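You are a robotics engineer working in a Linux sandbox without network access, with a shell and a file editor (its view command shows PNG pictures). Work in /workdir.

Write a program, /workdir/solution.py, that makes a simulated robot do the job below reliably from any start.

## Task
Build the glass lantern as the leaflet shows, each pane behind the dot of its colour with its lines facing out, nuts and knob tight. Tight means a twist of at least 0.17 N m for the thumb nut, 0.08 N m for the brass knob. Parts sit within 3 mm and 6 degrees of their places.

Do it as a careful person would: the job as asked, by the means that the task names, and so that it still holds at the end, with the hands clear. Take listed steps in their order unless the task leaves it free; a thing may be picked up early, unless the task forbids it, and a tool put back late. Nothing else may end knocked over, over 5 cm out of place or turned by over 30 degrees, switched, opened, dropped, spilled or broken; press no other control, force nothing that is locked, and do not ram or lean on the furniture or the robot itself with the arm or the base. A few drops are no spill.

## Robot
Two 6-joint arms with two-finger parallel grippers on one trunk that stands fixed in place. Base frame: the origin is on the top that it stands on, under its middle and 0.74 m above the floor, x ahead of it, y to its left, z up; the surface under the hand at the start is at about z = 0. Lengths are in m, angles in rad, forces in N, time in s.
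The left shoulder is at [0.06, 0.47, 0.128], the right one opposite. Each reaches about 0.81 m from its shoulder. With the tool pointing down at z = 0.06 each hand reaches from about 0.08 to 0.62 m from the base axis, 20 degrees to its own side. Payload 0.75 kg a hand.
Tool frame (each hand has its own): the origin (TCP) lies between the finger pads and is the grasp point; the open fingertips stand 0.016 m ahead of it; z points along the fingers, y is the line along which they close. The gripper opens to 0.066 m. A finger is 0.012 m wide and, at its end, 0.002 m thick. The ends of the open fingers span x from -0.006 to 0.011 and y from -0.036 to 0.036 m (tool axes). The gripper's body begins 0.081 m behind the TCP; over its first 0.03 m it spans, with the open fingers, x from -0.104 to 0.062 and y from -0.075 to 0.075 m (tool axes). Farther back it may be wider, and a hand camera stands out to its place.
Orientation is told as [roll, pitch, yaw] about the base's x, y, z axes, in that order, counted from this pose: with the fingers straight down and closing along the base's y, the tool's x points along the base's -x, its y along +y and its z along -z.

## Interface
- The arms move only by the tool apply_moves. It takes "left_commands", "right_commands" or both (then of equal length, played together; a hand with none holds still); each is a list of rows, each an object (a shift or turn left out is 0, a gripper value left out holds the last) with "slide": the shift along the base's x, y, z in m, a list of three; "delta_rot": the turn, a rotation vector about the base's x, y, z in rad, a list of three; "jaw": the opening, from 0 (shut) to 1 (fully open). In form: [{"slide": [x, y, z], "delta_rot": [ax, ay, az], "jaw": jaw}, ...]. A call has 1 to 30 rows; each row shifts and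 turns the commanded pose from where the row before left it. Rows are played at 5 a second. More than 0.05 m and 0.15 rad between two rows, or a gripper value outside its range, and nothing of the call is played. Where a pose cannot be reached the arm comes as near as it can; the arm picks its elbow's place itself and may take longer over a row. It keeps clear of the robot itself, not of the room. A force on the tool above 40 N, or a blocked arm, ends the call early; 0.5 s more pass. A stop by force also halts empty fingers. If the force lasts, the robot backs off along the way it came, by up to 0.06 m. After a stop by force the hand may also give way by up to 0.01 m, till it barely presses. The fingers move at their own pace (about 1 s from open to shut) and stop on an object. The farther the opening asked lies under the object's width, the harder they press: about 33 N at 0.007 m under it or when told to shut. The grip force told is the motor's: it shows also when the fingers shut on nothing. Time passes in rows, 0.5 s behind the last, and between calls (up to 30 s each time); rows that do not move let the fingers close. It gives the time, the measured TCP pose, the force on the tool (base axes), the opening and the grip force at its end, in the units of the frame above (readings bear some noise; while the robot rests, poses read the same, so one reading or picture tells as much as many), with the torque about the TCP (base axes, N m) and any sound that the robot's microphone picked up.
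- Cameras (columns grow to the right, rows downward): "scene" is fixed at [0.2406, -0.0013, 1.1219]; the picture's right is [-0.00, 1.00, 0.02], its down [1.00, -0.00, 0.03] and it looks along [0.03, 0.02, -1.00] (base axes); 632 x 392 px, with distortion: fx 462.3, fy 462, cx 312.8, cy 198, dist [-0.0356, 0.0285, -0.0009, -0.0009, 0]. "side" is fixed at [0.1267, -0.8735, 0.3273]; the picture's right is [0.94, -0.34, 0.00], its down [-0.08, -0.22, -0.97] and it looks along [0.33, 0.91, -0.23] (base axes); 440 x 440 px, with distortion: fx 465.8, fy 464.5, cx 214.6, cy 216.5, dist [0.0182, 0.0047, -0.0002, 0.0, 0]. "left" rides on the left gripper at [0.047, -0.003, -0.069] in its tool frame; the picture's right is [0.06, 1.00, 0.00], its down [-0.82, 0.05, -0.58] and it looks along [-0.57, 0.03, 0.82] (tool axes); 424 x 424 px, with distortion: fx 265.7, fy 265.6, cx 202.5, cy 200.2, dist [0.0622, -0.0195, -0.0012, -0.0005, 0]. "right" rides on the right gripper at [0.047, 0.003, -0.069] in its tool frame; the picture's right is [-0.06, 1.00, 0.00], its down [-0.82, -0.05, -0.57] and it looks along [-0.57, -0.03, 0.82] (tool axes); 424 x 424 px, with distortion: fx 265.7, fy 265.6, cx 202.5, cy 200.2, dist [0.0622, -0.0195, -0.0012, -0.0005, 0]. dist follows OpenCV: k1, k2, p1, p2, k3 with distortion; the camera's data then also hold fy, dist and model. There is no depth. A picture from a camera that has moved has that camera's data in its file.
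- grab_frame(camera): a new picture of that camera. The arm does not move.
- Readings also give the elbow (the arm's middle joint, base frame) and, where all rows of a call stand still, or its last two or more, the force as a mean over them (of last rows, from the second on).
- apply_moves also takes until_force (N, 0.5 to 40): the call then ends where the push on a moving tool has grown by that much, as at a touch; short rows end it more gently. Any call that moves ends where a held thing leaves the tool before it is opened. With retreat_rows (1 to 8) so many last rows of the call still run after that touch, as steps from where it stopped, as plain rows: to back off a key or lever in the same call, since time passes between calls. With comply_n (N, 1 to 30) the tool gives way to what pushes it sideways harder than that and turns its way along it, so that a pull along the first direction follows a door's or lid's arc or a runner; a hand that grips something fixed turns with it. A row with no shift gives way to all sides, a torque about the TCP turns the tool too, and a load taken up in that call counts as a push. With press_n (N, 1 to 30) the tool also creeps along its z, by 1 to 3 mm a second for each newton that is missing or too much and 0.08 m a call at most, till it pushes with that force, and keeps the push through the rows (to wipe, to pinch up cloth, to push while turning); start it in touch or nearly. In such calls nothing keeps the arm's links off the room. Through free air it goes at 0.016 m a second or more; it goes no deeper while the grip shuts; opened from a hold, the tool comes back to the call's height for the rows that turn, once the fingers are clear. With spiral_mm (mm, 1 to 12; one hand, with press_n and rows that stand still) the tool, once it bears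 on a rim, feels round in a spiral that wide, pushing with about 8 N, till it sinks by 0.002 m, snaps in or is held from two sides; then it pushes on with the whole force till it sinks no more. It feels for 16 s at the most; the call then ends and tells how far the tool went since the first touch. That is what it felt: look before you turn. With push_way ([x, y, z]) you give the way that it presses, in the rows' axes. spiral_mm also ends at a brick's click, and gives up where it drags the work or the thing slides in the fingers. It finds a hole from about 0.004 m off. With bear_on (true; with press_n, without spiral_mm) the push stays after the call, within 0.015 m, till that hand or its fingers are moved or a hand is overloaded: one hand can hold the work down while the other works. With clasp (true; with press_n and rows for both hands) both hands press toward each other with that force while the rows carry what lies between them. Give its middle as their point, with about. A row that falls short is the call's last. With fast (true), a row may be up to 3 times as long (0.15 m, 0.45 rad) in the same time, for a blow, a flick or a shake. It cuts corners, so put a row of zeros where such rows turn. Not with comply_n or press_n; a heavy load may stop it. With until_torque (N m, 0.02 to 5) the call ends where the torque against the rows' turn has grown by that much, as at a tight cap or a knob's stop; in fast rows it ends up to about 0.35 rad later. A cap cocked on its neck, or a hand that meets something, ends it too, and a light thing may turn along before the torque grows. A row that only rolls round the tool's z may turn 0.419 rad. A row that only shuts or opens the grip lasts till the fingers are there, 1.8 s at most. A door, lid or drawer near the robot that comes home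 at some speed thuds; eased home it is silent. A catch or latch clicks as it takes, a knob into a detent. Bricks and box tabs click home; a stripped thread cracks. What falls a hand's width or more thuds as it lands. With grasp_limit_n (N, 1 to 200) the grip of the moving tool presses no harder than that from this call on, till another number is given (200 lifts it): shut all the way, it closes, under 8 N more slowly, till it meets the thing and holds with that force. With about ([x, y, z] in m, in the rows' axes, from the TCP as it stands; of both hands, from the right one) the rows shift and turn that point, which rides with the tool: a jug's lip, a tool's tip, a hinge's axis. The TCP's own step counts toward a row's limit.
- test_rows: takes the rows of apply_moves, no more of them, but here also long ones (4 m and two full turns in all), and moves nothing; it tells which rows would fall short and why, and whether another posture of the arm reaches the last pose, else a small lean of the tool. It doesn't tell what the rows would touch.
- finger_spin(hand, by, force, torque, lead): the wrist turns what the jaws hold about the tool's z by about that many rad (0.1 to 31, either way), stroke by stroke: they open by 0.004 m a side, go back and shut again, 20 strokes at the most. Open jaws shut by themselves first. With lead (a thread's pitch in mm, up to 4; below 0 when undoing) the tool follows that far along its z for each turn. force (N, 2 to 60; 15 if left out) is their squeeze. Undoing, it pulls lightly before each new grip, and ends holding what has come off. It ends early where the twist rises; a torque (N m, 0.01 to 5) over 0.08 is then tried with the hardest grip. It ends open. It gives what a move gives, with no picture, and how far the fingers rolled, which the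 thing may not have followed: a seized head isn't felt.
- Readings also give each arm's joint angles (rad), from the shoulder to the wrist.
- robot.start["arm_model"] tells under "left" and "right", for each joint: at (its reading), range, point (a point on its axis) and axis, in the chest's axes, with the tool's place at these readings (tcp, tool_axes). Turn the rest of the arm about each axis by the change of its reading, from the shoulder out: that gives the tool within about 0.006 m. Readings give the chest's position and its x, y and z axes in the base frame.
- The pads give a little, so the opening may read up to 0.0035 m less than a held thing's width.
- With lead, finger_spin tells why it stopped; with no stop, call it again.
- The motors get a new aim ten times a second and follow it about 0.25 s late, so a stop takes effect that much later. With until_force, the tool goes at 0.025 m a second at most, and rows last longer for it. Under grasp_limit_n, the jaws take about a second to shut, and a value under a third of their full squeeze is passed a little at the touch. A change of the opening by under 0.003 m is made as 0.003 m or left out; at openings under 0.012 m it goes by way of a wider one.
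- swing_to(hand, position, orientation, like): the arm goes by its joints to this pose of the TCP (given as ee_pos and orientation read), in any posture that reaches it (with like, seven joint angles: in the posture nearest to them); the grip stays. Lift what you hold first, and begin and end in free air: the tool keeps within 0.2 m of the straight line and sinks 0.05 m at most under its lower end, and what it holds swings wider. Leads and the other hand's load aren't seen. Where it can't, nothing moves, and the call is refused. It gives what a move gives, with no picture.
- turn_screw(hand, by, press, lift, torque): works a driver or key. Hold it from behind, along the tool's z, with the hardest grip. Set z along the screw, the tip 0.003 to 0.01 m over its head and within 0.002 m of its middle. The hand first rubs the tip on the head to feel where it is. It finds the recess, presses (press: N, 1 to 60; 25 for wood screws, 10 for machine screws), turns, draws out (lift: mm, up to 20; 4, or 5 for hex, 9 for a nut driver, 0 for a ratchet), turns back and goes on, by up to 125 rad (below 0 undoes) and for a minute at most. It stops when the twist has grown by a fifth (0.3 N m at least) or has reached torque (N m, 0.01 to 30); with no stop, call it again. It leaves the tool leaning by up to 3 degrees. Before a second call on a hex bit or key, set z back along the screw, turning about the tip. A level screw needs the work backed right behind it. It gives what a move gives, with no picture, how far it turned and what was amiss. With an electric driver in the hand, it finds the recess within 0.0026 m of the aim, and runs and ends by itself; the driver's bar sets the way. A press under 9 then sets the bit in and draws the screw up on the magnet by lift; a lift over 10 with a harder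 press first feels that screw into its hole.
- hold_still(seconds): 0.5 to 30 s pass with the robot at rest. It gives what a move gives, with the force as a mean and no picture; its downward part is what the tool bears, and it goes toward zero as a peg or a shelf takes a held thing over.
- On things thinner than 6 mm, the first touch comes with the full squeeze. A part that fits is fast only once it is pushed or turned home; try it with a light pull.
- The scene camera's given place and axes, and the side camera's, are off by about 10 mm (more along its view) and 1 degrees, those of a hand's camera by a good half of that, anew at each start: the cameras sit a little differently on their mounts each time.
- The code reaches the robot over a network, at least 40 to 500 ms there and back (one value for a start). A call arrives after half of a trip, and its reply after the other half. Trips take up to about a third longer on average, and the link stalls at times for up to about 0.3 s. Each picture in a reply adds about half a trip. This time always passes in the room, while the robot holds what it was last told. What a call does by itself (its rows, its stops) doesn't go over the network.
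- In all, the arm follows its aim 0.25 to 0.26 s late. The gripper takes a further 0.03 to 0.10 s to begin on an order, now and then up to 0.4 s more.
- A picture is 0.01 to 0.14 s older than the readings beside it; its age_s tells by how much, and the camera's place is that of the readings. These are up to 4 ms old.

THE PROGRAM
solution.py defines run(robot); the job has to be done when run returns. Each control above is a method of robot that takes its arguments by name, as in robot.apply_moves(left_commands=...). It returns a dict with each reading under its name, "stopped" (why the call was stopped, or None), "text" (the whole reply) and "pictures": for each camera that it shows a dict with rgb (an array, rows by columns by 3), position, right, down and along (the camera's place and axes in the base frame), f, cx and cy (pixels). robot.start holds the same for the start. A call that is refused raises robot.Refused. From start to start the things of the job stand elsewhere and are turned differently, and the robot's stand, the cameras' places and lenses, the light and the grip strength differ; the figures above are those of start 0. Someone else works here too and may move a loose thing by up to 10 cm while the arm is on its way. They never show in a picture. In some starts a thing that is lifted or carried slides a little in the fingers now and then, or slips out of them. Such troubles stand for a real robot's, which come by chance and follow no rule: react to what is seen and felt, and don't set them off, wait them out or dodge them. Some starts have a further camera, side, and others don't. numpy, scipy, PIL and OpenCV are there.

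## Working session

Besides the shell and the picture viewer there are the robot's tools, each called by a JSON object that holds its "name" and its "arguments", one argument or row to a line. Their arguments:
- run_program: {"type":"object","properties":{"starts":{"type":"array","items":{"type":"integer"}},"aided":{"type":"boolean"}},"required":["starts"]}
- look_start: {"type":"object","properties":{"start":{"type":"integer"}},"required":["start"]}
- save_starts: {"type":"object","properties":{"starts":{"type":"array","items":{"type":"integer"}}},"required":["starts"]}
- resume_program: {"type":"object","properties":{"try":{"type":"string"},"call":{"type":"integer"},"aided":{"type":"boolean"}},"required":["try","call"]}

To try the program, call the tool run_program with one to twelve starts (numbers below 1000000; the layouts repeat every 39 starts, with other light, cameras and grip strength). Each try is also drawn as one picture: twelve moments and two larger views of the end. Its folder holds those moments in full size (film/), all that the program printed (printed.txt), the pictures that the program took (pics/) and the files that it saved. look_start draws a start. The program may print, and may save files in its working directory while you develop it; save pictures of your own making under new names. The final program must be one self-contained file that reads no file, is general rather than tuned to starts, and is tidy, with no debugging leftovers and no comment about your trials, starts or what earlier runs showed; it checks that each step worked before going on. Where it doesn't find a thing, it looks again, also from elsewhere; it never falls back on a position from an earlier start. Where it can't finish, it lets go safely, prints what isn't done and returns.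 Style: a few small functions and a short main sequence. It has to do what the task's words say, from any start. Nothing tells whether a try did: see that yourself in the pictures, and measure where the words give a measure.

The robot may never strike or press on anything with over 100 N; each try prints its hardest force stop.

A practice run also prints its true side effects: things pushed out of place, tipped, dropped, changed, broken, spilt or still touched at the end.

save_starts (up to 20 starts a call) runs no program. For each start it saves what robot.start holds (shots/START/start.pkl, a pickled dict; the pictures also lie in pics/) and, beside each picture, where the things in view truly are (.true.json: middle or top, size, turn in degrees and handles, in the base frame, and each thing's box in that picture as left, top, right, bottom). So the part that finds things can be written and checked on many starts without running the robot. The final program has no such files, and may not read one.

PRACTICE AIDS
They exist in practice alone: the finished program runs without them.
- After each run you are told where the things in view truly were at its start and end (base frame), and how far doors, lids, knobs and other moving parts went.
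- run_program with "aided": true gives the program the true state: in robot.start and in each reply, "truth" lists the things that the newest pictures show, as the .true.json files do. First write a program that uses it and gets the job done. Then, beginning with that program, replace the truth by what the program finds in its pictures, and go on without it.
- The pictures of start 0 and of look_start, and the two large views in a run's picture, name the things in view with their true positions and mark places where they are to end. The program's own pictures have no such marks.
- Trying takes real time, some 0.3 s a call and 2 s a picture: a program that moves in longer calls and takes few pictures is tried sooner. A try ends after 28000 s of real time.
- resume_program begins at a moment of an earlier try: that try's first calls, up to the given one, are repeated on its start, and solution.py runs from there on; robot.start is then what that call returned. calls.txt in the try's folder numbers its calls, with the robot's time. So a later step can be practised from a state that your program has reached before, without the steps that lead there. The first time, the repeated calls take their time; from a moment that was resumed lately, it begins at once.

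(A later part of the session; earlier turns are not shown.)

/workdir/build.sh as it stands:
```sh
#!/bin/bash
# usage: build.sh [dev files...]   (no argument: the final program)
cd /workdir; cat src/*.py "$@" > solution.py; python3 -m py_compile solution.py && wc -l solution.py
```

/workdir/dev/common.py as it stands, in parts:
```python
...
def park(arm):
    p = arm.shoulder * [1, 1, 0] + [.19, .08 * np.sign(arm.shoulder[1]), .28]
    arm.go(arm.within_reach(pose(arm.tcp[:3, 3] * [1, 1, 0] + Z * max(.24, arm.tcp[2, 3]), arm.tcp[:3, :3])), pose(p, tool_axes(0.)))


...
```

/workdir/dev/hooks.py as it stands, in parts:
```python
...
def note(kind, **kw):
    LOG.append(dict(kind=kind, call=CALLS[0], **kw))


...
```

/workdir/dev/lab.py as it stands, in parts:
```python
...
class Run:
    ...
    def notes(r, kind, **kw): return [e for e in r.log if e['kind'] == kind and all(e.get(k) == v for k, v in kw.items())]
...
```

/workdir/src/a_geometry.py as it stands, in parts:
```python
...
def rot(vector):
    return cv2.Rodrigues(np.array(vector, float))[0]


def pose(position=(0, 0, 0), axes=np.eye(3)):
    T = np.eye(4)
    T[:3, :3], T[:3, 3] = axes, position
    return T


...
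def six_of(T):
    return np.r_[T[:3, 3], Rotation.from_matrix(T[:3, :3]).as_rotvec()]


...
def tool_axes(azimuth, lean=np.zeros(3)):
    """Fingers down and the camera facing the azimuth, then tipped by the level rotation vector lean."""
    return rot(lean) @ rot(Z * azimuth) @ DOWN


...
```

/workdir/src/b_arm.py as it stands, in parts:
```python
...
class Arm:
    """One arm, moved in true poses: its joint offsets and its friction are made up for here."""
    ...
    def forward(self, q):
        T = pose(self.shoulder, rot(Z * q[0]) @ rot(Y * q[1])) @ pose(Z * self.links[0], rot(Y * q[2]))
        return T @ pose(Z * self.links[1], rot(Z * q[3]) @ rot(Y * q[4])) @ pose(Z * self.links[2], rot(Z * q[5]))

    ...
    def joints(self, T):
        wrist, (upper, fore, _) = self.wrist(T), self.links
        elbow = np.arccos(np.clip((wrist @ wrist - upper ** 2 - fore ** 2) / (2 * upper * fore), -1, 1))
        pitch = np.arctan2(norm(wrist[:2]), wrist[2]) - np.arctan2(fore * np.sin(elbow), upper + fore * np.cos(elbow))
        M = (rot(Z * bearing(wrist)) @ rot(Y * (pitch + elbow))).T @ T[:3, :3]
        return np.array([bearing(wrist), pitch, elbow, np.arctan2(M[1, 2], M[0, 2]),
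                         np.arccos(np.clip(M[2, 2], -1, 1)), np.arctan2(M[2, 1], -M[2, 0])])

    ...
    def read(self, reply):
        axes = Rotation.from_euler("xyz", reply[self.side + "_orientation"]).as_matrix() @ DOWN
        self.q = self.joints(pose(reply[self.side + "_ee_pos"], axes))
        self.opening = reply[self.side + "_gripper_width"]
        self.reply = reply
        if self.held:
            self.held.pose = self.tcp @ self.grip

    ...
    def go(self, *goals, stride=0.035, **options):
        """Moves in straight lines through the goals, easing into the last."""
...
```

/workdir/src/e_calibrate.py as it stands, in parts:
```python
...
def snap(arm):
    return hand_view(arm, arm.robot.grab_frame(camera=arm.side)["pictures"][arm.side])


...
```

View /workdir/tmp/m1.png

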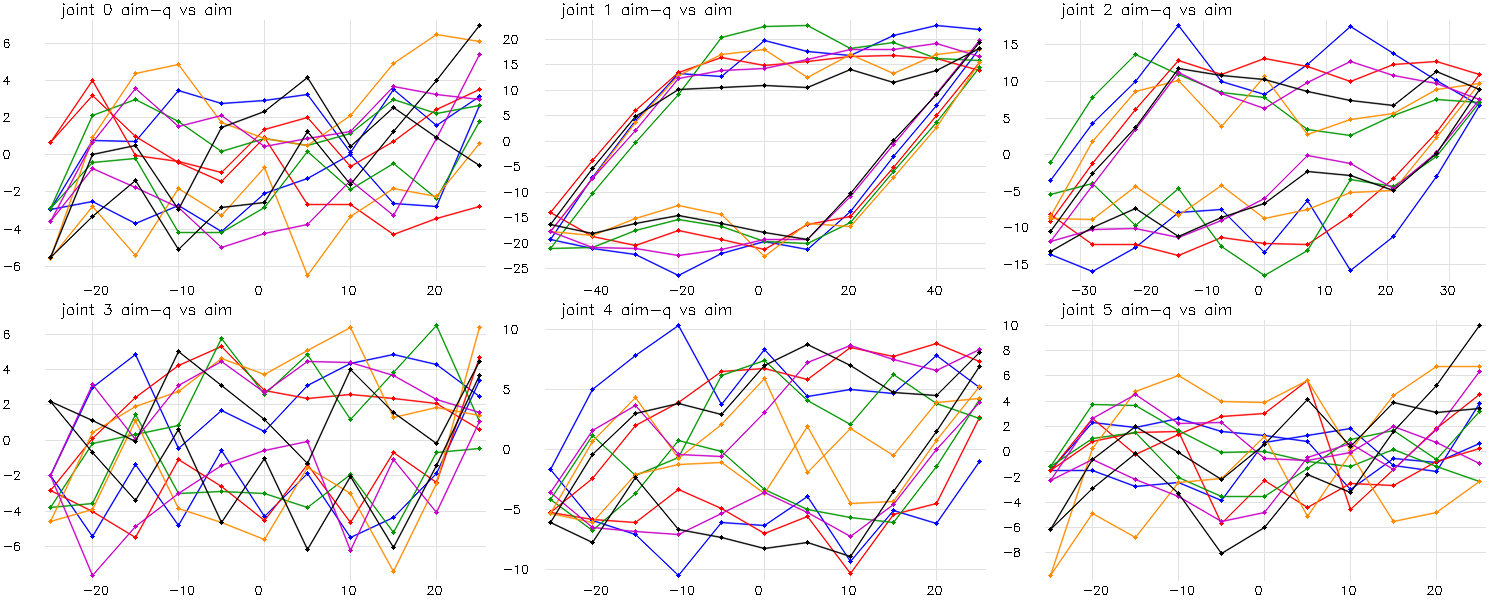

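```bash
cd /workdir; cat > dev/x4.py <<'EOF'


def main(robot):
    arms = L, R = Arm(robot, 'left'), Arm(robot, 'right')
    for a in arms: park(a)
    a = R; G = pose([.06, -.02, .22], tool_axes(1.57)); G = pose([.5, -.47, .22], tool_axes(0.))
    a.go(G); tot = np.zeros(3)
    def to(tag, *ds, **kw):
        nonlocal tot
        rows = [{'slide': list(np.array(d) / 1e3)} for d in ds]; tot = tot + np.sum(ds, 0)
        a.read(robot.apply_moves(right_commands=rows, **kw)); T1 = a.tcp; t = a.reply['time']; snap(a)
        note('stair', tag=tag, tot=tot, q=a.q, T=a.tcp, T1=T1, t=t, f=a.reply[a.side + '_ft_force'])
    to('pre', [0, 5, 0])
    for i in range(6): to('zero', [0, 0, 0])
    for i in range(12): to('.2', [0, .2, 0])
    for i in range(12): to('1', [0, 1, 0])
    for i in range(8): to('5x.2', *[[0, .2, 0]] * 5)
    for i in range(8): to('1+000', [0, 1, 0], *[[0, 0, 0]] * 3)
    for i in range(8): to('1 uf', [0, 1, 0], until_force=30)
    for i in range(8): to('4', [0, 4, 0])
    for i in range(8): to('.02', [0, .02, 0])
EOF
./build.sh dev/hooks.py dev/common.py dev/x4.py
```

```text
683 solution.py
```

{"name": "run_program", "arguments": {
  "starts": [20],
  "aided": true
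}}

```text
start 20: the program ran to its end; ended at 81 s after 145 calls; force stops 0; side effects: none; picture: runs/013_start20/film.png
truly, at the start (base frame, m): slate lantern base middle [0.349, -0.008, 0.072], turned -64.0 degrees; grooved post middle [0.278, 0.355, 0.067], turned -26.0 degrees; grooved post middle [0.249, 0.296, 0.067], turned -26.0 degrees; grooved post middle [0.221, 0.238, 0.067], turned -26.0 degrees; grooved post middle [0.332, 0.328, 0.067], turned -26.0 degrees; grooved post middle [0.303, 0.27, 0.067], turned -26.0 degrees; grooved post middle [0.275, 0.211, 0.067], turned -26.0 degrees; red pane middle [0.286, -0.309, 0.062], turned 177.0 degrees; orange pane middle [0.292, -0.189, 0.062], turned 177.0 degrees; yellow pane middle [0.282, -0.388, 0.062], turned 177.0 degrees; green pane middle [0.29, -0.229, 0.062], turned 177.0 degrees; blue pane middle [0.284, -0.349, 0.062], turned 177.0 degrees; purple pane middle [0.288, -0.269, 0.062], turned 177.0 degrees; glass candle cup middle [0.415, -0.204, 0.016], turned 130.0 degrees; votive candle middle [0.188, -0.265, 0.025], turned -42.0 degrees; top ring middle [0.54, 0.353, 0.02], turned -82.0 degrees
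truly, at the end (base frame, m): slate lantern base middle [0.349, -0.008, 0.072], turned -64.0 degrees; grooved post middle [0.278, 0.355, 0.067], turned -26.0 degrees; grooved post middle [0.249, 0.296, 0.067], turned -26.0 degrees; grooved post middle [0.221, 0.238, 0.067], turned -26.0 degrees; grooved post middle [0.332, 0.328, 0.067], turned -26.0 degrees; grooved post middle [0.303, 0.27, 0.067], turned -26.0 degrees; grooved post middle [0.275, 0.211, 0.067], turned -26.0 degrees; red pane middle [0.286, -0.309, 0.062], turned 177.0 degrees; orange pane middle [0.292, -0.189, 0.062], turned 177.0 degrees; yellow pane middle [0.282, -0.388, 0.062], turned 177.0 degrees; green pane middle [0.29, -0.229, 0.062], turned 177.0 degrees; blue pane middle [0.284, -0.349, 0.062], turned 177.0 degrees; purple pane middle [0.288, -0.269, 0.062], turned 177.0 degrees; glass candle cup middle [0.415, -0.204, 0.016], turned 130.0 degrees; votive candle middle [0.188, -0.265, 0.025], turned -42.0 degrees; top ring middle [0.54, 0.353, 0.02], turned -82.0 degrees
```

```bash
cd /workdir; cat > tmp/a.py <<'EOF'
from dev.lab import *
r=Run('013_start20');E=r.notes('stair');T0=E[0]['T']
for e in E: print('%6s'%e['tag'],'%5.1f'%e['t'],((e['T'][:3,3]-T0[:3,3])*1e3-e['tot']+E[0]['tot']).round(2),(six_of(e['T']@inv(T0))[3:]*1e3).round(1),((e['q']-E[0]['q'])*1e3).round(1))
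print(r.replies[E[10]['call']-1][2]['text'])
EOF
./py tmp/a.py
```

```text
   pre  11.0 [0. 0. 0.] [-0.  0. -0.] [0. 0. 0. 0. 0. 0.]
  zero  11.8 [0.12 0.11 0.11] [ 0.1 -0.3  0.1] [ 0.2  0.3 -0.8  0.1  0.3  0.1]
  zero  12.7 [0.23 0.22 0.12] [ 0.1 -0.4  0.2] [ 0.4  0.6 -1.3  0.1  0.3  0.2]
  zero  13.5 [0.23 0.23 0.12] [ 0.2 -0.5  0.3] [ 0.4  0.6 -1.3  0.2  0.2  0.1]
  zero  14.3 [0.34 0.33 0.23] [ 0.2 -0.6  0.4] [ 0.7  0.9 -2.2  0.2  0.6  0.2]
  zero  15.2 [0.44 0.34 0.23] [ 0.3 -0.6  0.6] [ 0.7  1.3 -2.7  0.2  0.8  0.1]
  zero  16.0 [0.45 0.45 0.23] [ 0.3 -0.7  0.6] [ 0.9  1.3 -2.7  0.3  0.7  0.2]
    .2  16.9 [0.55 0.88 0.23] [ 0.1 -0.7 -0.4] [ 2.4  1.7 -3.3  0.1  0.9  2.8]
    .2  17.7 [0.56 1.2  0.24] [ 0.1 -0.9 -0.1] [ 3.5  1.6 -3.2  0.2  0.7  3.6]
    .2  18.5 [0.67 1.01 0.35] [ 0.1 -1.   0. ] [ 3.5  2.  -4.1  0.2  1.2  3.5]
    .2  19.3 [0.69 0.63 0.46] [ 0.3 -1.4  0.1] [ 3.   1.8 -4.2  0.3  1.1  3. ]
    .2  20.2 [0.69 0.61 0.46] [ 0.3 -1.3 -0.2] [ 3.4  1.9 -4.3  0.4  1.2  3.7]
    .2  21.0 [0.67 0.42 0.35] [ 0.4 -1.  -0.1] [ 3.4  1.9 -4.1  0.4  1.1  3.5]
    .2  21.8 [0.86 1.73 0.14] [ 0.4 -0.8  0.1] [ 6.8  2.9 -4.8  0.5  1.1  6.7]
    .2  22.8 [0.84 1.63 0.12] [ 0.4 -0.6  0.1] [ 7.   3.  -4.9  0.5  1.3  7. ]
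    .2  23.6 [0.84 1.83 0.12] [ 0.5 -0.6 -0. ] [ 7.9  3.  -5.   0.6  1.3  7.9]
    .2  24.4 [1.11 1.72 0.  ] [ 0.3 -0.1  0. ] [ 8.1  4.4 -6.6  0.5  2.1  8.2]
    .2  25.3 [ 1.09  1.63 -0.11] [0.3 0.1 0.1] [ 8.4  4.5 -6.4  0.5  2.   8.3]
    .2  26.1 [ 1.08  1.43 -0.11] [0.3 0.3 0.3] [ 8.4  4.6 -6.5  0.5  2.1  8.1]
     1  26.9 [ 1.07  0.72 -0.12] [ 0.3  0.4 -0.1] [ 9.   4.6 -6.6  0.5  2.2  9.1]
     1  27.8 [ 0.89  0.24 -0.11] [ 0.8  0.2 -0.2] [10.   3.8 -5.3  1.   1.7 10.3]
     1  28.6 [0.78 0.65 0.08] [ 0.8  0.4 -0.1] [13.1  3.7 -5.8  1.   2.4 13.3]
     1  29.4 [ 0.98  1.42 -0.21] [ 0.3  0.3 -0.1] [17.2  4.6 -6.1  0.7  1.8 17.4]
     1  30.2 [ 0.98  1.33 -0.21] [0.3 0.3 0.1] [19.3  4.6 -6.2  0.7  1.8 19.3]
     1  31.1 [ 0.98  0.83 -0.21] [0.3 0.3 0.3] [20.4  4.7 -6.3  0.7  1.8 20.2]
     1  31.9 [0.87 1.14 0.08] [0.6 0.5 0.1] [23.2  4.6 -7.2  1.   2.9 23.2]
     1  32.7 [ 1.11  0.44 -0.36] [0.5 1.2 0.2] [23.9  6.1 -8.   1.   3.  23.8]
     1  33.6 [ 1.33  0.83 -0.45] [0.4 1.1 0.1] [27.   7.  -9.   0.9  2.9 27. ]
     1  34.4 [ 1.44  0.63 -0.44] [0.4 0.8 0.1] [28.8  7.4 -9.6  0.9  2.9 28.8]
     1  35.2 [ 1.36  0.93 -0.43] [0.2 0.6 0.3] [31.7  7.1 -9.2  0.8  2.6 31.5]
     1  36.1 [ 1.26  1.82 -0.33] [ 0.3  0.5 -0. ] [35.9  7.  -9.4  1.   2.8 36. ]
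  5x.2  37.7 [ 1.47  1.72 -0.22] [ 0.4  0.4 -0.2] [ 37.8   7.9 -11.2   1.1   3.5  38.1]
  5x.2  39.3 [ 1.34  1.22 -0.34] [ 0.4  0.8 -0.1] [ 39.    7.8 -10.6   1.1   3.4  39.2]
  5x.2  41.0 [ 1.34  1.24 -0.44] [0.5 0.9 0. ] [ 41.2   8.  -10.6   1.3   3.2  41.2]
  5x.2  42.6 [ 1.45  0.74 -0.43] [0.5 0.7 0.2] [ 42.3   8.4 -11.2   1.3   3.3  42.2]
  5x.2  44.2 [ 1.45  0.8  -0.54] [ 0.2  0.8 -0.3] [ 44.8   8.7 -11.2   1.    3.2  45.1]
  5x.2  45.9 [ 1.47  2.02 -0.32] [0.3 0.4 0. ] [ 49.6   9.  -12.5   1.3   3.6  49.7]
  5x.2  47.5 [ 1.29  1.93 -0.28] [0.3 1.6 0.1] [ 51.6   9.5 -13.3   1.4   5.2  51.7]
  5x.2  49.1 [ 1.09  2.23 -0.37] [0.3 1.5 0.3] [ 54.6   9.  -12.2   1.4   4.6  54.4]
 1+000  50.5 [ 1.09  2.72 -0.17] [0.2 1.5 0.2] [ 57.9   9.4 -13.5   1.3   5.4  57.8]
 1+000  52.0 [ 1.21  2.03 -0.06] [0.2 1.3 0.2] [ 58.6   9.8 -14.5   1.4   5.8  58.5]
 1+000  53.4 [ 1.09  1.33 -0.17] [0.2 1.6 0.2] [ 59.3   9.6 -13.8   1.4   5.5  59.1]
 1+000  54.8 [ 0.96  1.43 -0.39] [0.2 2.  0.4] [ 61.7   9.7 -13.2   1.4   5.3  61.5]
 1+000  56.3 [ 1.15  1.73 -0.7 ] [0.1 2.2 0.5] [ 64.6  10.9 -13.9   1.4   5.   64.2]
 1+000  57.7 [ 1.03  2.31 -0.61] [-0.   2.4  0.3] [ 68.2  11.1 -14.6   1.4   5.6  68. ]
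 1+000  59.1 [ 1.17  2.81 -0.59] [ 0.2  1.9 -0.1] [ 71.4  11.7 -15.5   1.6   5.4  71.6]
 1+000  60.8 [ 1.31  1.92 -0.46] [0.2 1.4 0.2] [ 71.6  11.9 -16.2   1.6   5.5  71.6]
  1 uf  61.6 [ 1.21  1.28 -0.46] [-0.   1.3 -0.5] [ 72.5  11.6 -15.8   1.4   5.3  73.1]
  1 uf  62.4 [1.28 1.6  0.32] [ 0.1  1.8 -0.2] [ 75.4  12.8 -20.3   1.6   8.9  75.7]
  1 uf  63.3 [1.3  0.71 0.43] [ 0.1  1.4 -0. ] [ 75.6  12.7 -20.5   1.6   8.9  75.8]
  1 uf  64.1 [1.31 1.3  0.34] [-0.1  1.3  0.2] [ 79.2  13.2 -20.9   1.4   8.7  79.2]
  1 uf  64.9 [0.94 1.78 0.36] [-0.1  0.9 -0.1] [ 82.6  12.  -19.1   1.5   7.8  82.9]
  1 uf  65.8 [0.94 1.18 0.26] [-0.1  0.9 -0.1] [ 83.5  12.1 -19.    1.5   7.5  83.7]
  1 uf  66.6 [1.05 0.3  0.27] [-0.1  0.7  0. ] [ 83.7  12.4 -19.5   1.5   7.5  83.8]
  1 uf  67.4 [1.3  0.52 0.3 ] [0.1 0.1 0.3] [ 86.3  13.3 -21.    1.6   7.4  86.1]
     4  68.3 [0.69 1.4  0.2 ] [-0.1  0.1  0.2] [ 97.3  12.9 -20.1   1.7   6.9  97.2]
     4  69.1 [0.3  2.06 0.  ] [-0.5 -0.  -0. ] [107.8  13.4 -20.1   1.4   6.3 108. ]
     4  69.9 [0.02 2.48 0.01] [-0.4 -0.3  0.2] [117.6  14.2 -21.4   1.6   6.5 117.5]
     4  70.7 [-0.48  2.36  0.21] [-0.5 -0.3 -0. ] [126.3  14.4 -22.3   1.7   7.2 126.5]
     4  71.6 [-0.87  3.1  -0.04] [-1.2  1.  -0.3] [137.   16.5 -24.6   1.4   8.7 137.4]
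     4  72.4 [-0.12  3.53 -0.81] [-1.2  0.3  0.1] [146.5  21.3 -29.3   1.5   7.9 146.5]
     4  73.2 [-0.28  2.45 -0.28] [-1.  -0.3  0.4] [152.9  22.2 -32.4   1.7   9.5 152.6]
     4  74.1 [-0.51  2.11  0.6 ] [-1.2  0.1 -0.2] [160.9  24.3 -38.5   1.7  13.9 161.3]
   .02  74.9 [-0.49  2.4   0.81] [-1.2 -0.1 -0. ] [161.6  24.4 -39.5   1.7  14.4 161.8]
   .02  75.8 [-0.37  2.49  0.92] [-1.1 -0.5  0.1] [161.8  24.7 -40.3   1.7  14.6 161.9]
   .02  76.6 [-0.24  2.48  1.04] [-1.  -0.8  0.3] [161.8  25.  -41.1   1.7  14.8 161.7]
   .02  77.4 [-0.13  2.57  1.15] [-1.  -1.   0.4] [162.   25.4 -42.1   1.7  15.1 161.8]
   .02  78.2 [0.09 2.58 0.96] [-0.9 -1.2  0.8] [161.9  26.  -42.4   1.8  14.6 161.3]
   .02  79.1 [0.2  2.56 1.07] [-0.9 -1.4  0.9] [161.9  26.3 -43.3   1.8  15.  161.2]
   .02  79.9 [0.31 2.64 1.07] [-0.9 -1.5  0.9] [162.1  26.7 -43.9   1.8  15.1 161.3]
   .02  80.7 [0.32 2.63 1.18] [-0.8 -1.7  1. ] [162.1  26.7 -44.2   1.8  15.3 161.3]
time: 19.3
left_ee_pos: [0.2517, 0.5547, 0.282]
left_orientation: [0.012, 0.0, 0.005]
left_ft_force: [-3.0, -1.3, -1.4]
left_wrist_torque: [0.01, -0.08, 0.03]
left_gripper_width: 0.0659
left_finger_force: 0.1
left_joint angles: [-0.407, -0.478, 0.0, 1.848, -0.01, 1.768, -0.405]
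left_elbow: [-0.018, 0.4359, 0.4221]
right_ee_pos: [0.505, -0.4632, 0.2128]
right_orientation: [0.003, 0.016, -0.002]
right_ft_force: [-8.7, -1.0, -3.4]
right_wrist_torque: [-0.02, -0.15, 0.06]
right_gripper_width: 0.0659
right_finger_force: 0.0
right_joint angles: [0.014, 0.312, 0.0, 1.201, 0.003, 1.646, 0.016]
right_elbow: [0.209, -0.4679, 0.395]
right joints allow a turn about the tool's z of: [2.967, -2.967]
chest position: [-0.0, -0.0001, 0.128]
chest axes: [[1.0, 0.0, 0.0], [0.0, 1.0, 0.0], [0.0, 0.0, 1.0]]
```

```bash
cd /workdir; cat > dev/x4.py <<'EOF'


def main(robot):
    arms = L, R = Arm(robot, 'left'), Arm(robot, 'right')
    for a in arms: park(a)
    a = R; G = pose([.5, -.47, .22], tool_axes(0.))
    a.go(G); tot = np.zeros(6)
    def to(tag, *ds, **kw):
        nonlocal tot
        rows = [{'slide': list(np.array(d[:3]) / 1e3), 'delta_rot': [0, 0, d[3] / 1e3]} for d in ds]; tot = tot + np.r_[np.sum(ds, 0)[:3], 0, 0, np.sum(ds, 0)[3]]
        a.read(robot.apply_moves(right_commands=rows, **kw)); T1 = a.tcp; t = a.reply['time']; snap(a)
        note('stair', tag=tag, tot=tot, q=a.q, T=a.tcp, T1=T1, t=t, f=a.reply[a.side + '_ft_force'])
    to('pre', [0, 5, 0, 0])
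    for s, n in ((.04, 30), (.09, 15), (.14, 10), (.19, 8)):
        for i in range(6): to('y%g' % s, *[[0, s, 0, 0]] * n)
    to('pre', [0, 0, 0, 20])
    for s, n in ((.4, 10), (.9, 6), (1.9, 3), (5, 1)):
        for i in range(5): to('r%g' % s, *[[0, 0, 0, s]] * n)
    for i in range(4): to('press', *[[0, 0, 0, 0]] * 3, press_n=2); print(a.reply['text'][:300].split('time')[0], a.reply['stopped'])
EOF
./build.sh dev/hooks.py dev/common.py dev/x4.py
```

```text
681 solution.py
```

{"name": "run_program", "arguments": {
  "starts": [20],
  "aided": true
}}

```text
start 20: the program ran to its end; ended at 141 s after 103 calls; force stops 0; side effects: none; picture: runs/014_start20/film.png
truly, at the start (base frame, m): slate lantern base middle [0.349, -0.008, 0.072], turned -64.0 degrees; grooved post middle [0.278, 0.355, 0.067], turned -26.0 degrees; grooved post middle [0.249, 0.296, 0.067], turned -26.0 degrees; grooved post middle [0.221, 0.238, 0.067], turned -26.0 degrees; grooved post middle [0.332, 0.328, 0.067], turned -26.0 degrees; grooved post middle [0.303, 0.27, 0.067], turned -26.0 degrees; grooved post middle [0.275, 0.211, 0.067], turned -26.0 degrees; red pane middle [0.286, -0.309, 0.062], turned 177.0 degrees; orange pane middle [0.292, -0.189, 0.062], turned 177.0 degrees; yellow pane middle [0.282, -0.388, 0.062], turned 177.0 degrees; green pane middle [0.29, -0.229, 0.062], turned 177.0 degrees; blue pane middle [0.284, -0.349, 0.062], turned 177.0 degrees; purple pane middle [0.288, -0.269, 0.062], turned 177.0 degrees; glass candle cup middle [0.415, -0.204, 0.016], turned 130.0 degrees; votive candle middle [0.188, -0.265, 0.025], turned -42.0 degrees; top ring middle [0.54, 0.353, 0.02], turned -82.0 degrees
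truly, at the end (base frame, m): slate lantern base middle [0.349, -0.008, 0.072], turned -64.0 degrees; grooved post middle [0.278, 0.355, 0.067], turned -26.0 degrees; grooved post middle [0.249, 0.296, 0.067], turned -26.0 degrees; grooved post middle [0.221, 0.238, 0.067], turned -26.0 degrees; grooved post middle [0.332, 0.328, 0.067], turned -26.0 degrees; grooved post middle [0.303, 0.27, 0.067], turned -26.0 degrees; grooved post middle [0.275, 0.211, 0.067], turned -26.0 degrees; red pane middle [0.286, -0.309, 0.062], turned 177.0 degrees; orange pane middle [0.292, -0.189, 0.062], turned 177.0 degrees; yellow pane middle [0.282, -0.388, 0.062], turned 177.0 degrees; green pane middle [0.29, -0.229, 0.062], turned 177.0 degrees; blue pane middle [0.284, -0.349, 0.062], turned 177.0 degrees; purple pane middle [0.288, -0.269, 0.062], turned 177.0 degrees; glass candle cup middle [0.415, -0.204, 0.016], turned 130.0 degrees; votive candle middle [0.188, -0.265, 0.025], turned -42.0 degrees; top ring middle [0.54, 0.353, 0.02], turned -82.0 degrees
 None
 None
 None
 None
```

```bash
cd /workdir; cat > tmp/a.py <<'EOF'
from dev.lab import *
r=Run('014_start20');E=r.notes('stair');T0=E[0]['T']
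for e in E: print('%6s'%e['tag'],'%5.1f'%e['t'],((e['T'][:3,3]-T0[:3,3])*1e3-e['tot'][:3]+E[0]['tot'][:3]).round(1),(six_of(e['T']@inv(T0))[3:]*1e3-e['tot'][3:]).round(1))
EOF
./py tmp/a.py; cat runs/014_start20/printed.txt
```

```text
   pre  11.1 [0. 0. 0.] [-0.  0.  0.]
 y0.04  17.7 [ 0.6 -0.8  0.2] [ 0.3 -0.9  0.6]
 y0.04  24.3 [ 0.9 -1.7  0.2] [ 0.6 -1.   0.9]
 y0.04  30.9 [ 1.  -2.8  0. ] [ 0.8 -0.2  0.9]
 y0.04  37.6 [ 1.2 -4.  -0.3] [1.  0.6 0.9]
 y0.04  44.2 [ 1.1 -5.1 -0.9] [0.9 1.5 0.7]
 y0.04  50.9 [ 1.1 -6.3 -1.2] [1.  2.2 0.7]
 y0.09  54.5 [ 1.2 -5.6 -1. ] [ 1.2  4.1 -0.1]
 y0.09  58.1 [ 1.3 -6.3 -1.3] [ 0.9  4.  -0.5]
 y0.09  61.8 [ 1.3 -5.4 -1. ] [ 1.4  3.9 -0.4]
 y0.09  65.4 [ 1.3 -5.1 -1.1] [ 1.4  3.7 -0.2]
 y0.09  69.0 [ 1.4 -5.8 -1.4] [1.3 4.1 0.4]
 y0.09  72.7 [ 1.5 -5.  -1. ] [ 0.8  3.6 -0. ]
 y0.14  75.3 [ 1.6 -5.1 -1.2] [ 1.   3.5 -0.1]
 y0.14  77.9 [ 1.5 -5.7 -1. ] [1.  3.7 0.3]
 y0.14  80.7 [ 1.6 -6.1 -1.1] [0.8 3.5 0.5]
 y0.14  83.3 [ 1.7 -6.4 -1. ] [ 1.   4.2 -0.1]
 y0.14  85.9 [ 1.6 -7.3 -1.2] [ 1.   4.7 -0.1]
 y0.14  88.6 [ 1.5 -7.9 -1.3] [0.9 4.5 0.1]
 y0.19  90.8 [ 1.4 -7.7 -1.4] [0.7 4.8 0.1]
 y0.19  93.2 [ 1.4 -8.  -1.4] [ 0.7  5.1 -0.8]
 y0.19  95.4 [ 1.1 -8.1 -1.4] [ 0.8  5.2 -0.3]
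 y0.19  97.6 [ 1.5 -7.8 -1.4] [ 0.6  4.6 -0.3]
 y0.19  99.8 [ 1.4 -7.7 -1.4] [0.5 4.7 0.2]
 y0.19 102.1 [ 1.3 -7.3 -1.4] [0.5 4.6 0.3]
   pre 102.9 [ 1.3 -6.5 -1.4] [-1.1  4.2 -4.9]
  r0.4 105.5 [ 0.9 -5.7 -1.2] [-1.9  6.5 -4.4]
  r0.4 108.2 [ 1.2 -6.  -0.7] [-2.2  4.7 -2.8]
  r0.4 110.8 [ 1.3 -5.5 -0.7] [ 0.2  4.4 -0.1]
  r0.4 113.5 [ 1.4 -5.5 -0.8] [ 0.1  4.8 -4.1]
  r0.4 116.1 [ 1.5 -5.7 -0.7] [-0.9  4.6 -2.5]
  r0.9 118.0 [ 1.5 -5.7 -0.7] [-1.   4.8 -7.9]
  r0.9 119.8 [ 1.6 -5.4 -0.8] [ 2.   5.5 -0.9]
  r0.9 121.7 [ 1.6 -5.6 -0.9] [ 0.9  5.7 -1.7]
  r0.9 123.5 [ 1.4 -5.5 -0.9] [ 0.6  6.2 -5.9]
  r0.9 125.3 [ 1.5 -5.9 -0.8] [-0.5  5.6 -5.8]
  r1.9 126.5 [ 1.6 -5.9 -0.7] [-1.3  5.9 -6.4]
  r1.9 127.9 [ 1.6 -5.4 -0.7] [-0.   5.6 -3.5]
  r1.9 129.1 [ 1.7 -5.4 -0.6] [-0.   5.5 -9.1]
  r1.9 130.3 [ 1.7 -5.5 -0.7] [ -1.1   5.6 -12.6]
  r1.9 131.6 [ 1.7 -5.3 -0.7] [ 1.7  6.1 -0.9]
    r5 132.4 [ 1.7 -5.8 -0.6] [ 0.2  6.3 -1.4]
    r5 133.2 [ 1.7 -5.8 -0.7] [ 0.1  6.4 -6.2]
    r5 134.2 [ 1.7 -5.8 -0.9] [-0.5  6.7 -7. ]
    r5 135.1 [ 1.6 -5.2 -0.9] [ 2.6  6.8 -6. ]
    r5 135.9 [ 1.6 -5.5 -0.9] [  0.6   6.8 -10.2]
 press 137.2 [ 2.3 -5.3 -2.3] [ 0.9  4.1 -9.5]
 press 138.4 [ 1.8 -5.2 -6.2] [ 0.5  7.1 -9.4]
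 press 139.7 [ 2.6 -5.2 -8.9] [ 0.8  3.8 -9.6]
 press 140.9 [  2.5  -5.1 -12.9] [ 0.3  5.  -8.9]
 None
 None
 None
 None
```

```bash
cd /workdir; cat > dev/fric.py <<'EOF'
from dev.lab import *
class Rb: pass
def load(name, side):
    r=Run(name); rb=Rb(); rb.start=r.start; a=Arm(rb,side); T=a.tcp; q0=a.q.copy(); aims=[];obs=[]; t=0; cur=q0
    for n in sorted(r.replies):
        nm,kw,q=r.replies[n]
        if q.get('stopped') or kw.get('press_n') or kw.get('until_force') or (side+'_commands' in kw and kw[side+'_commands'][0].get('jaw')==0): break
        rows=kw.get(side+'_commands',[]) if nm=='apply_moves' else []
        total=max(int(round((q['time']-t)/.1)),1); t=q['time']; tail=5+2*len(rows) if rows else 0
        aims+=[cur]*min(max(total-tail,0),40)
        for row in rows:
            T=pose(T[:3,3]+row.get('slide',[0,0,0]),rot(row.get('delta_rot',[0,0,0]))@T[:3,:3]); new=a.joints(T); aims+=[(cur+new)/2,new]; cur=new
        if rows:
            aims+=[cur]*5; a.read(q); obs.append((len(aims)-1,a.q.copy()))
    return a,np.array(aims),np.array([o[0] for o in obs]),np.array([o[1] for o in obs])
D=[load(n,s) for n in ('009_start0','009_start6','009_start16','009_start25','010_start0','011_start20','012_start0','012_start20','012_start41') for s in ('left','right')]
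N=max(len(d[1]) for d in D)
A=np.stack([np.vstack([d[1],np.tile(d[1][-1],(N-len(d[1]),1))]) for d in D],1)
def jac(a,q):
    T=a.forward(q);return np.array([np.r_[(a.forward(q+e)-T)[:3,3],six_of(inv(T)@a.forward(q+e))[3:]] for e in np.eye(6)*1e-6]).T/1e-6
JI=[np.array([inv(jac(d[0],q)) for q in d[3]]) for d in D]
JJ=[np.array([jac(d[0],q) for q in d[3]]) for d in D]
def sim(p):
    al=p[:6];w=p[6:12]/1e3;cr=p[12:18]/100;q=A[0].copy();out=[]
    for aim in A:
        g1=np.sin(q[:,1])+np.sin(q[:,1]+q[:,2]);g2=np.sin(q[:,1]+q[:,2])
        c=np.zeros_like(q);W=np.tile(w,(len(q),1));c[:,1]=p[18]*g1/1e3;W[:,1]+=p[19]*g1/1e3;c[:,2]=p[20]*g2/1e3
        e=aim-q-c;s=np.clip(e,-W,W);q=q+al*(e-s)+cr*s;out.append(q)
    return np.array(out)
def res(p,show=False):
    Q=sim(p);R=[]
    for i,d in enumerate(D):
        e=d[3]-Q[d[2],i];c=np.einsum('nij,nj->ni',JJ[i],e);c=c-np.median(c,0) if show else c-c.mean(0);R.append(c*[1e3,1e3,1e3,250,250,250])
        if show:print(i,len(c),(c.std(0)*1e3).round(1),'offset',(np.einsum('nij,nj->ni',JJ[i],e).mean(0)*1e3).round(1))
    return np.vstack(R).ravel()
p=np.r_[[.4]*6,2,8,9,3,5,2,[2]*6,-13,8,-9]
s=least_squares(res,p,loss='soft_l1',x_scale=np.r_[[.1]*6,[2]*6,[1]*6,2,2,2],max_nfev=15,diff_step=1e-3)
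print('alpha',s.x[:6],'\nwidth',s.x[6:12],'\ncreep',s.x[12:18],'\nload',s.x[18:]);res(s.x,True)
EOF
time ./py dev/fric.py
```

```text
Traceback (most recent call last):
  File "/workdir/dev/fric.py", line 16, in <module>
    D=[load(n,s) for n in ('009_start0','009_start6','009_start16','009_start25','010_start0','011_start20','012_start0','012_start20','012_start41') for s in ('left','right')]
       ~~~~^^^^^
  File "/workdir/dev/fric.py", line 9, in load
    total=max(int(round((q['time']-t)/.1)),1); t=q['time']; tail=5+2*len(rows) if rows else 0
                         ~^^^^^^^^
KeyError: 'time'

real	0m0.522s
user	0m0.627s
sys	0m0.068s
```

```bash
cd /workdir; sed -i "s/        rows=kw.get(side+'_commands',\[\]) if nm=='apply_moves' else \[\]/        if 'time' not in q: continue\n&/" dev/fric.py; time ./py dev/fric.py
```

```text
alpha [0.3583 0.5608 1.0193 0.3025 0.6627 0.7005] 
width [ 2.1952  8.1498  9.5235  3.6682  5.1296 10.632 ] 
creep [ 0.0282  0.3308  1.8079  9.7179  3.8496 14.3207] 
load [-15.3465   7.0848  -5.7681]
0 21 [0.4 0.7 0.8 2.1 3.5 2.3] offset [ -0.9   0.6  12.1  22.2 -11.9  -0.8]
1 15 [0.9 0.8 1.1 3.3 2.6 2.7] offset [ -0.3   0.2   6.4  -7.9 -18.6   0.2]
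2 21 [0.7 0.7 0.8 1.6 2.6 2.1] offset [ -0.8   0.9  11.3  22.3 -14.2   0.5]
3 15 [0.7 0.6 1.4 3.  3.3 2.6] offset [ -0.9  -1.4   5.3 -13.  -12.4  -1.8]
4 21 [0.8 1.1 0.8 2.8 2.6 2.2] offset [ -1.    0.6  12.5  21.2 -15.8  -0.4]
5 15 [0.6 0.7 0.6 2.3 3.2 2.8] offset [ -0.3   0.1   6.6 -10.2 -17.3   1. ]
6 21 [0.8 0.9 1.1 3.  2.7 3.1] offset [ -1.    0.5   9.9  18.6 -13.8   0.4]
7 15 [1.  0.7 1.3 2.5 3.1 2.7] offset [ -1.4  -0.2   6.8  -5.8 -15.    0.3]
8 39 [0.8 0.9 1.2 3.8 3.9 3.3] offset [ -0.    1.6  11.4  22.8 -10.1  -0.9]
9 43 [0.9 1.3 1.1 2.7 3.4 2.7] offset [ -1.4   0.7   6.5  -7.2 -13.8   0. ]
10 10 [1.2 0.8 1.3 2.  2.4 2.7] offset [ -1.9   0.9  12.4  20.9 -15.5  -0.8]
11 22 [1.2 1.1 1.1 1.4 3.1 2.2] offset [ -0.9  -0.9   4.9  -9.  -13.3   1.1]
12 28 [0.8 0.5 0.6 2.4 2.4 2.6] offset [ -0.5   0.9  11.2  23.5 -12.7   0. ]
13 28 [0.6 0.7 0.7 2.1 2.5 1.9] offset [ -0.9  -0.4   5.6  -7.4 -16.5   0.2]
14 28 [0.6 0.8 0.9 1.7 1.7 2.4] offset [ -1.2   1.8  12.4  22.  -18.1   0.4]
15 28 [0.8 0.6 1.1 1.8 2.6 2.1] offset [ -1.   -0.5   5.2  -8.7 -13.3   0. ]
16 28 [0.8 0.7 0.8 2.2 2.7 2.7] offset [ -0.8   1.8  12.1  22.8 -13.6   0. ]
17 28 [0.8 0.6 1.1 1.9 2.8 1.6] offset [ -1.2  -1.    4.8  -8.3 -12.3  -1.1]
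real	0m22.265s
user	0m23.617s
sys	0m0.133s
```

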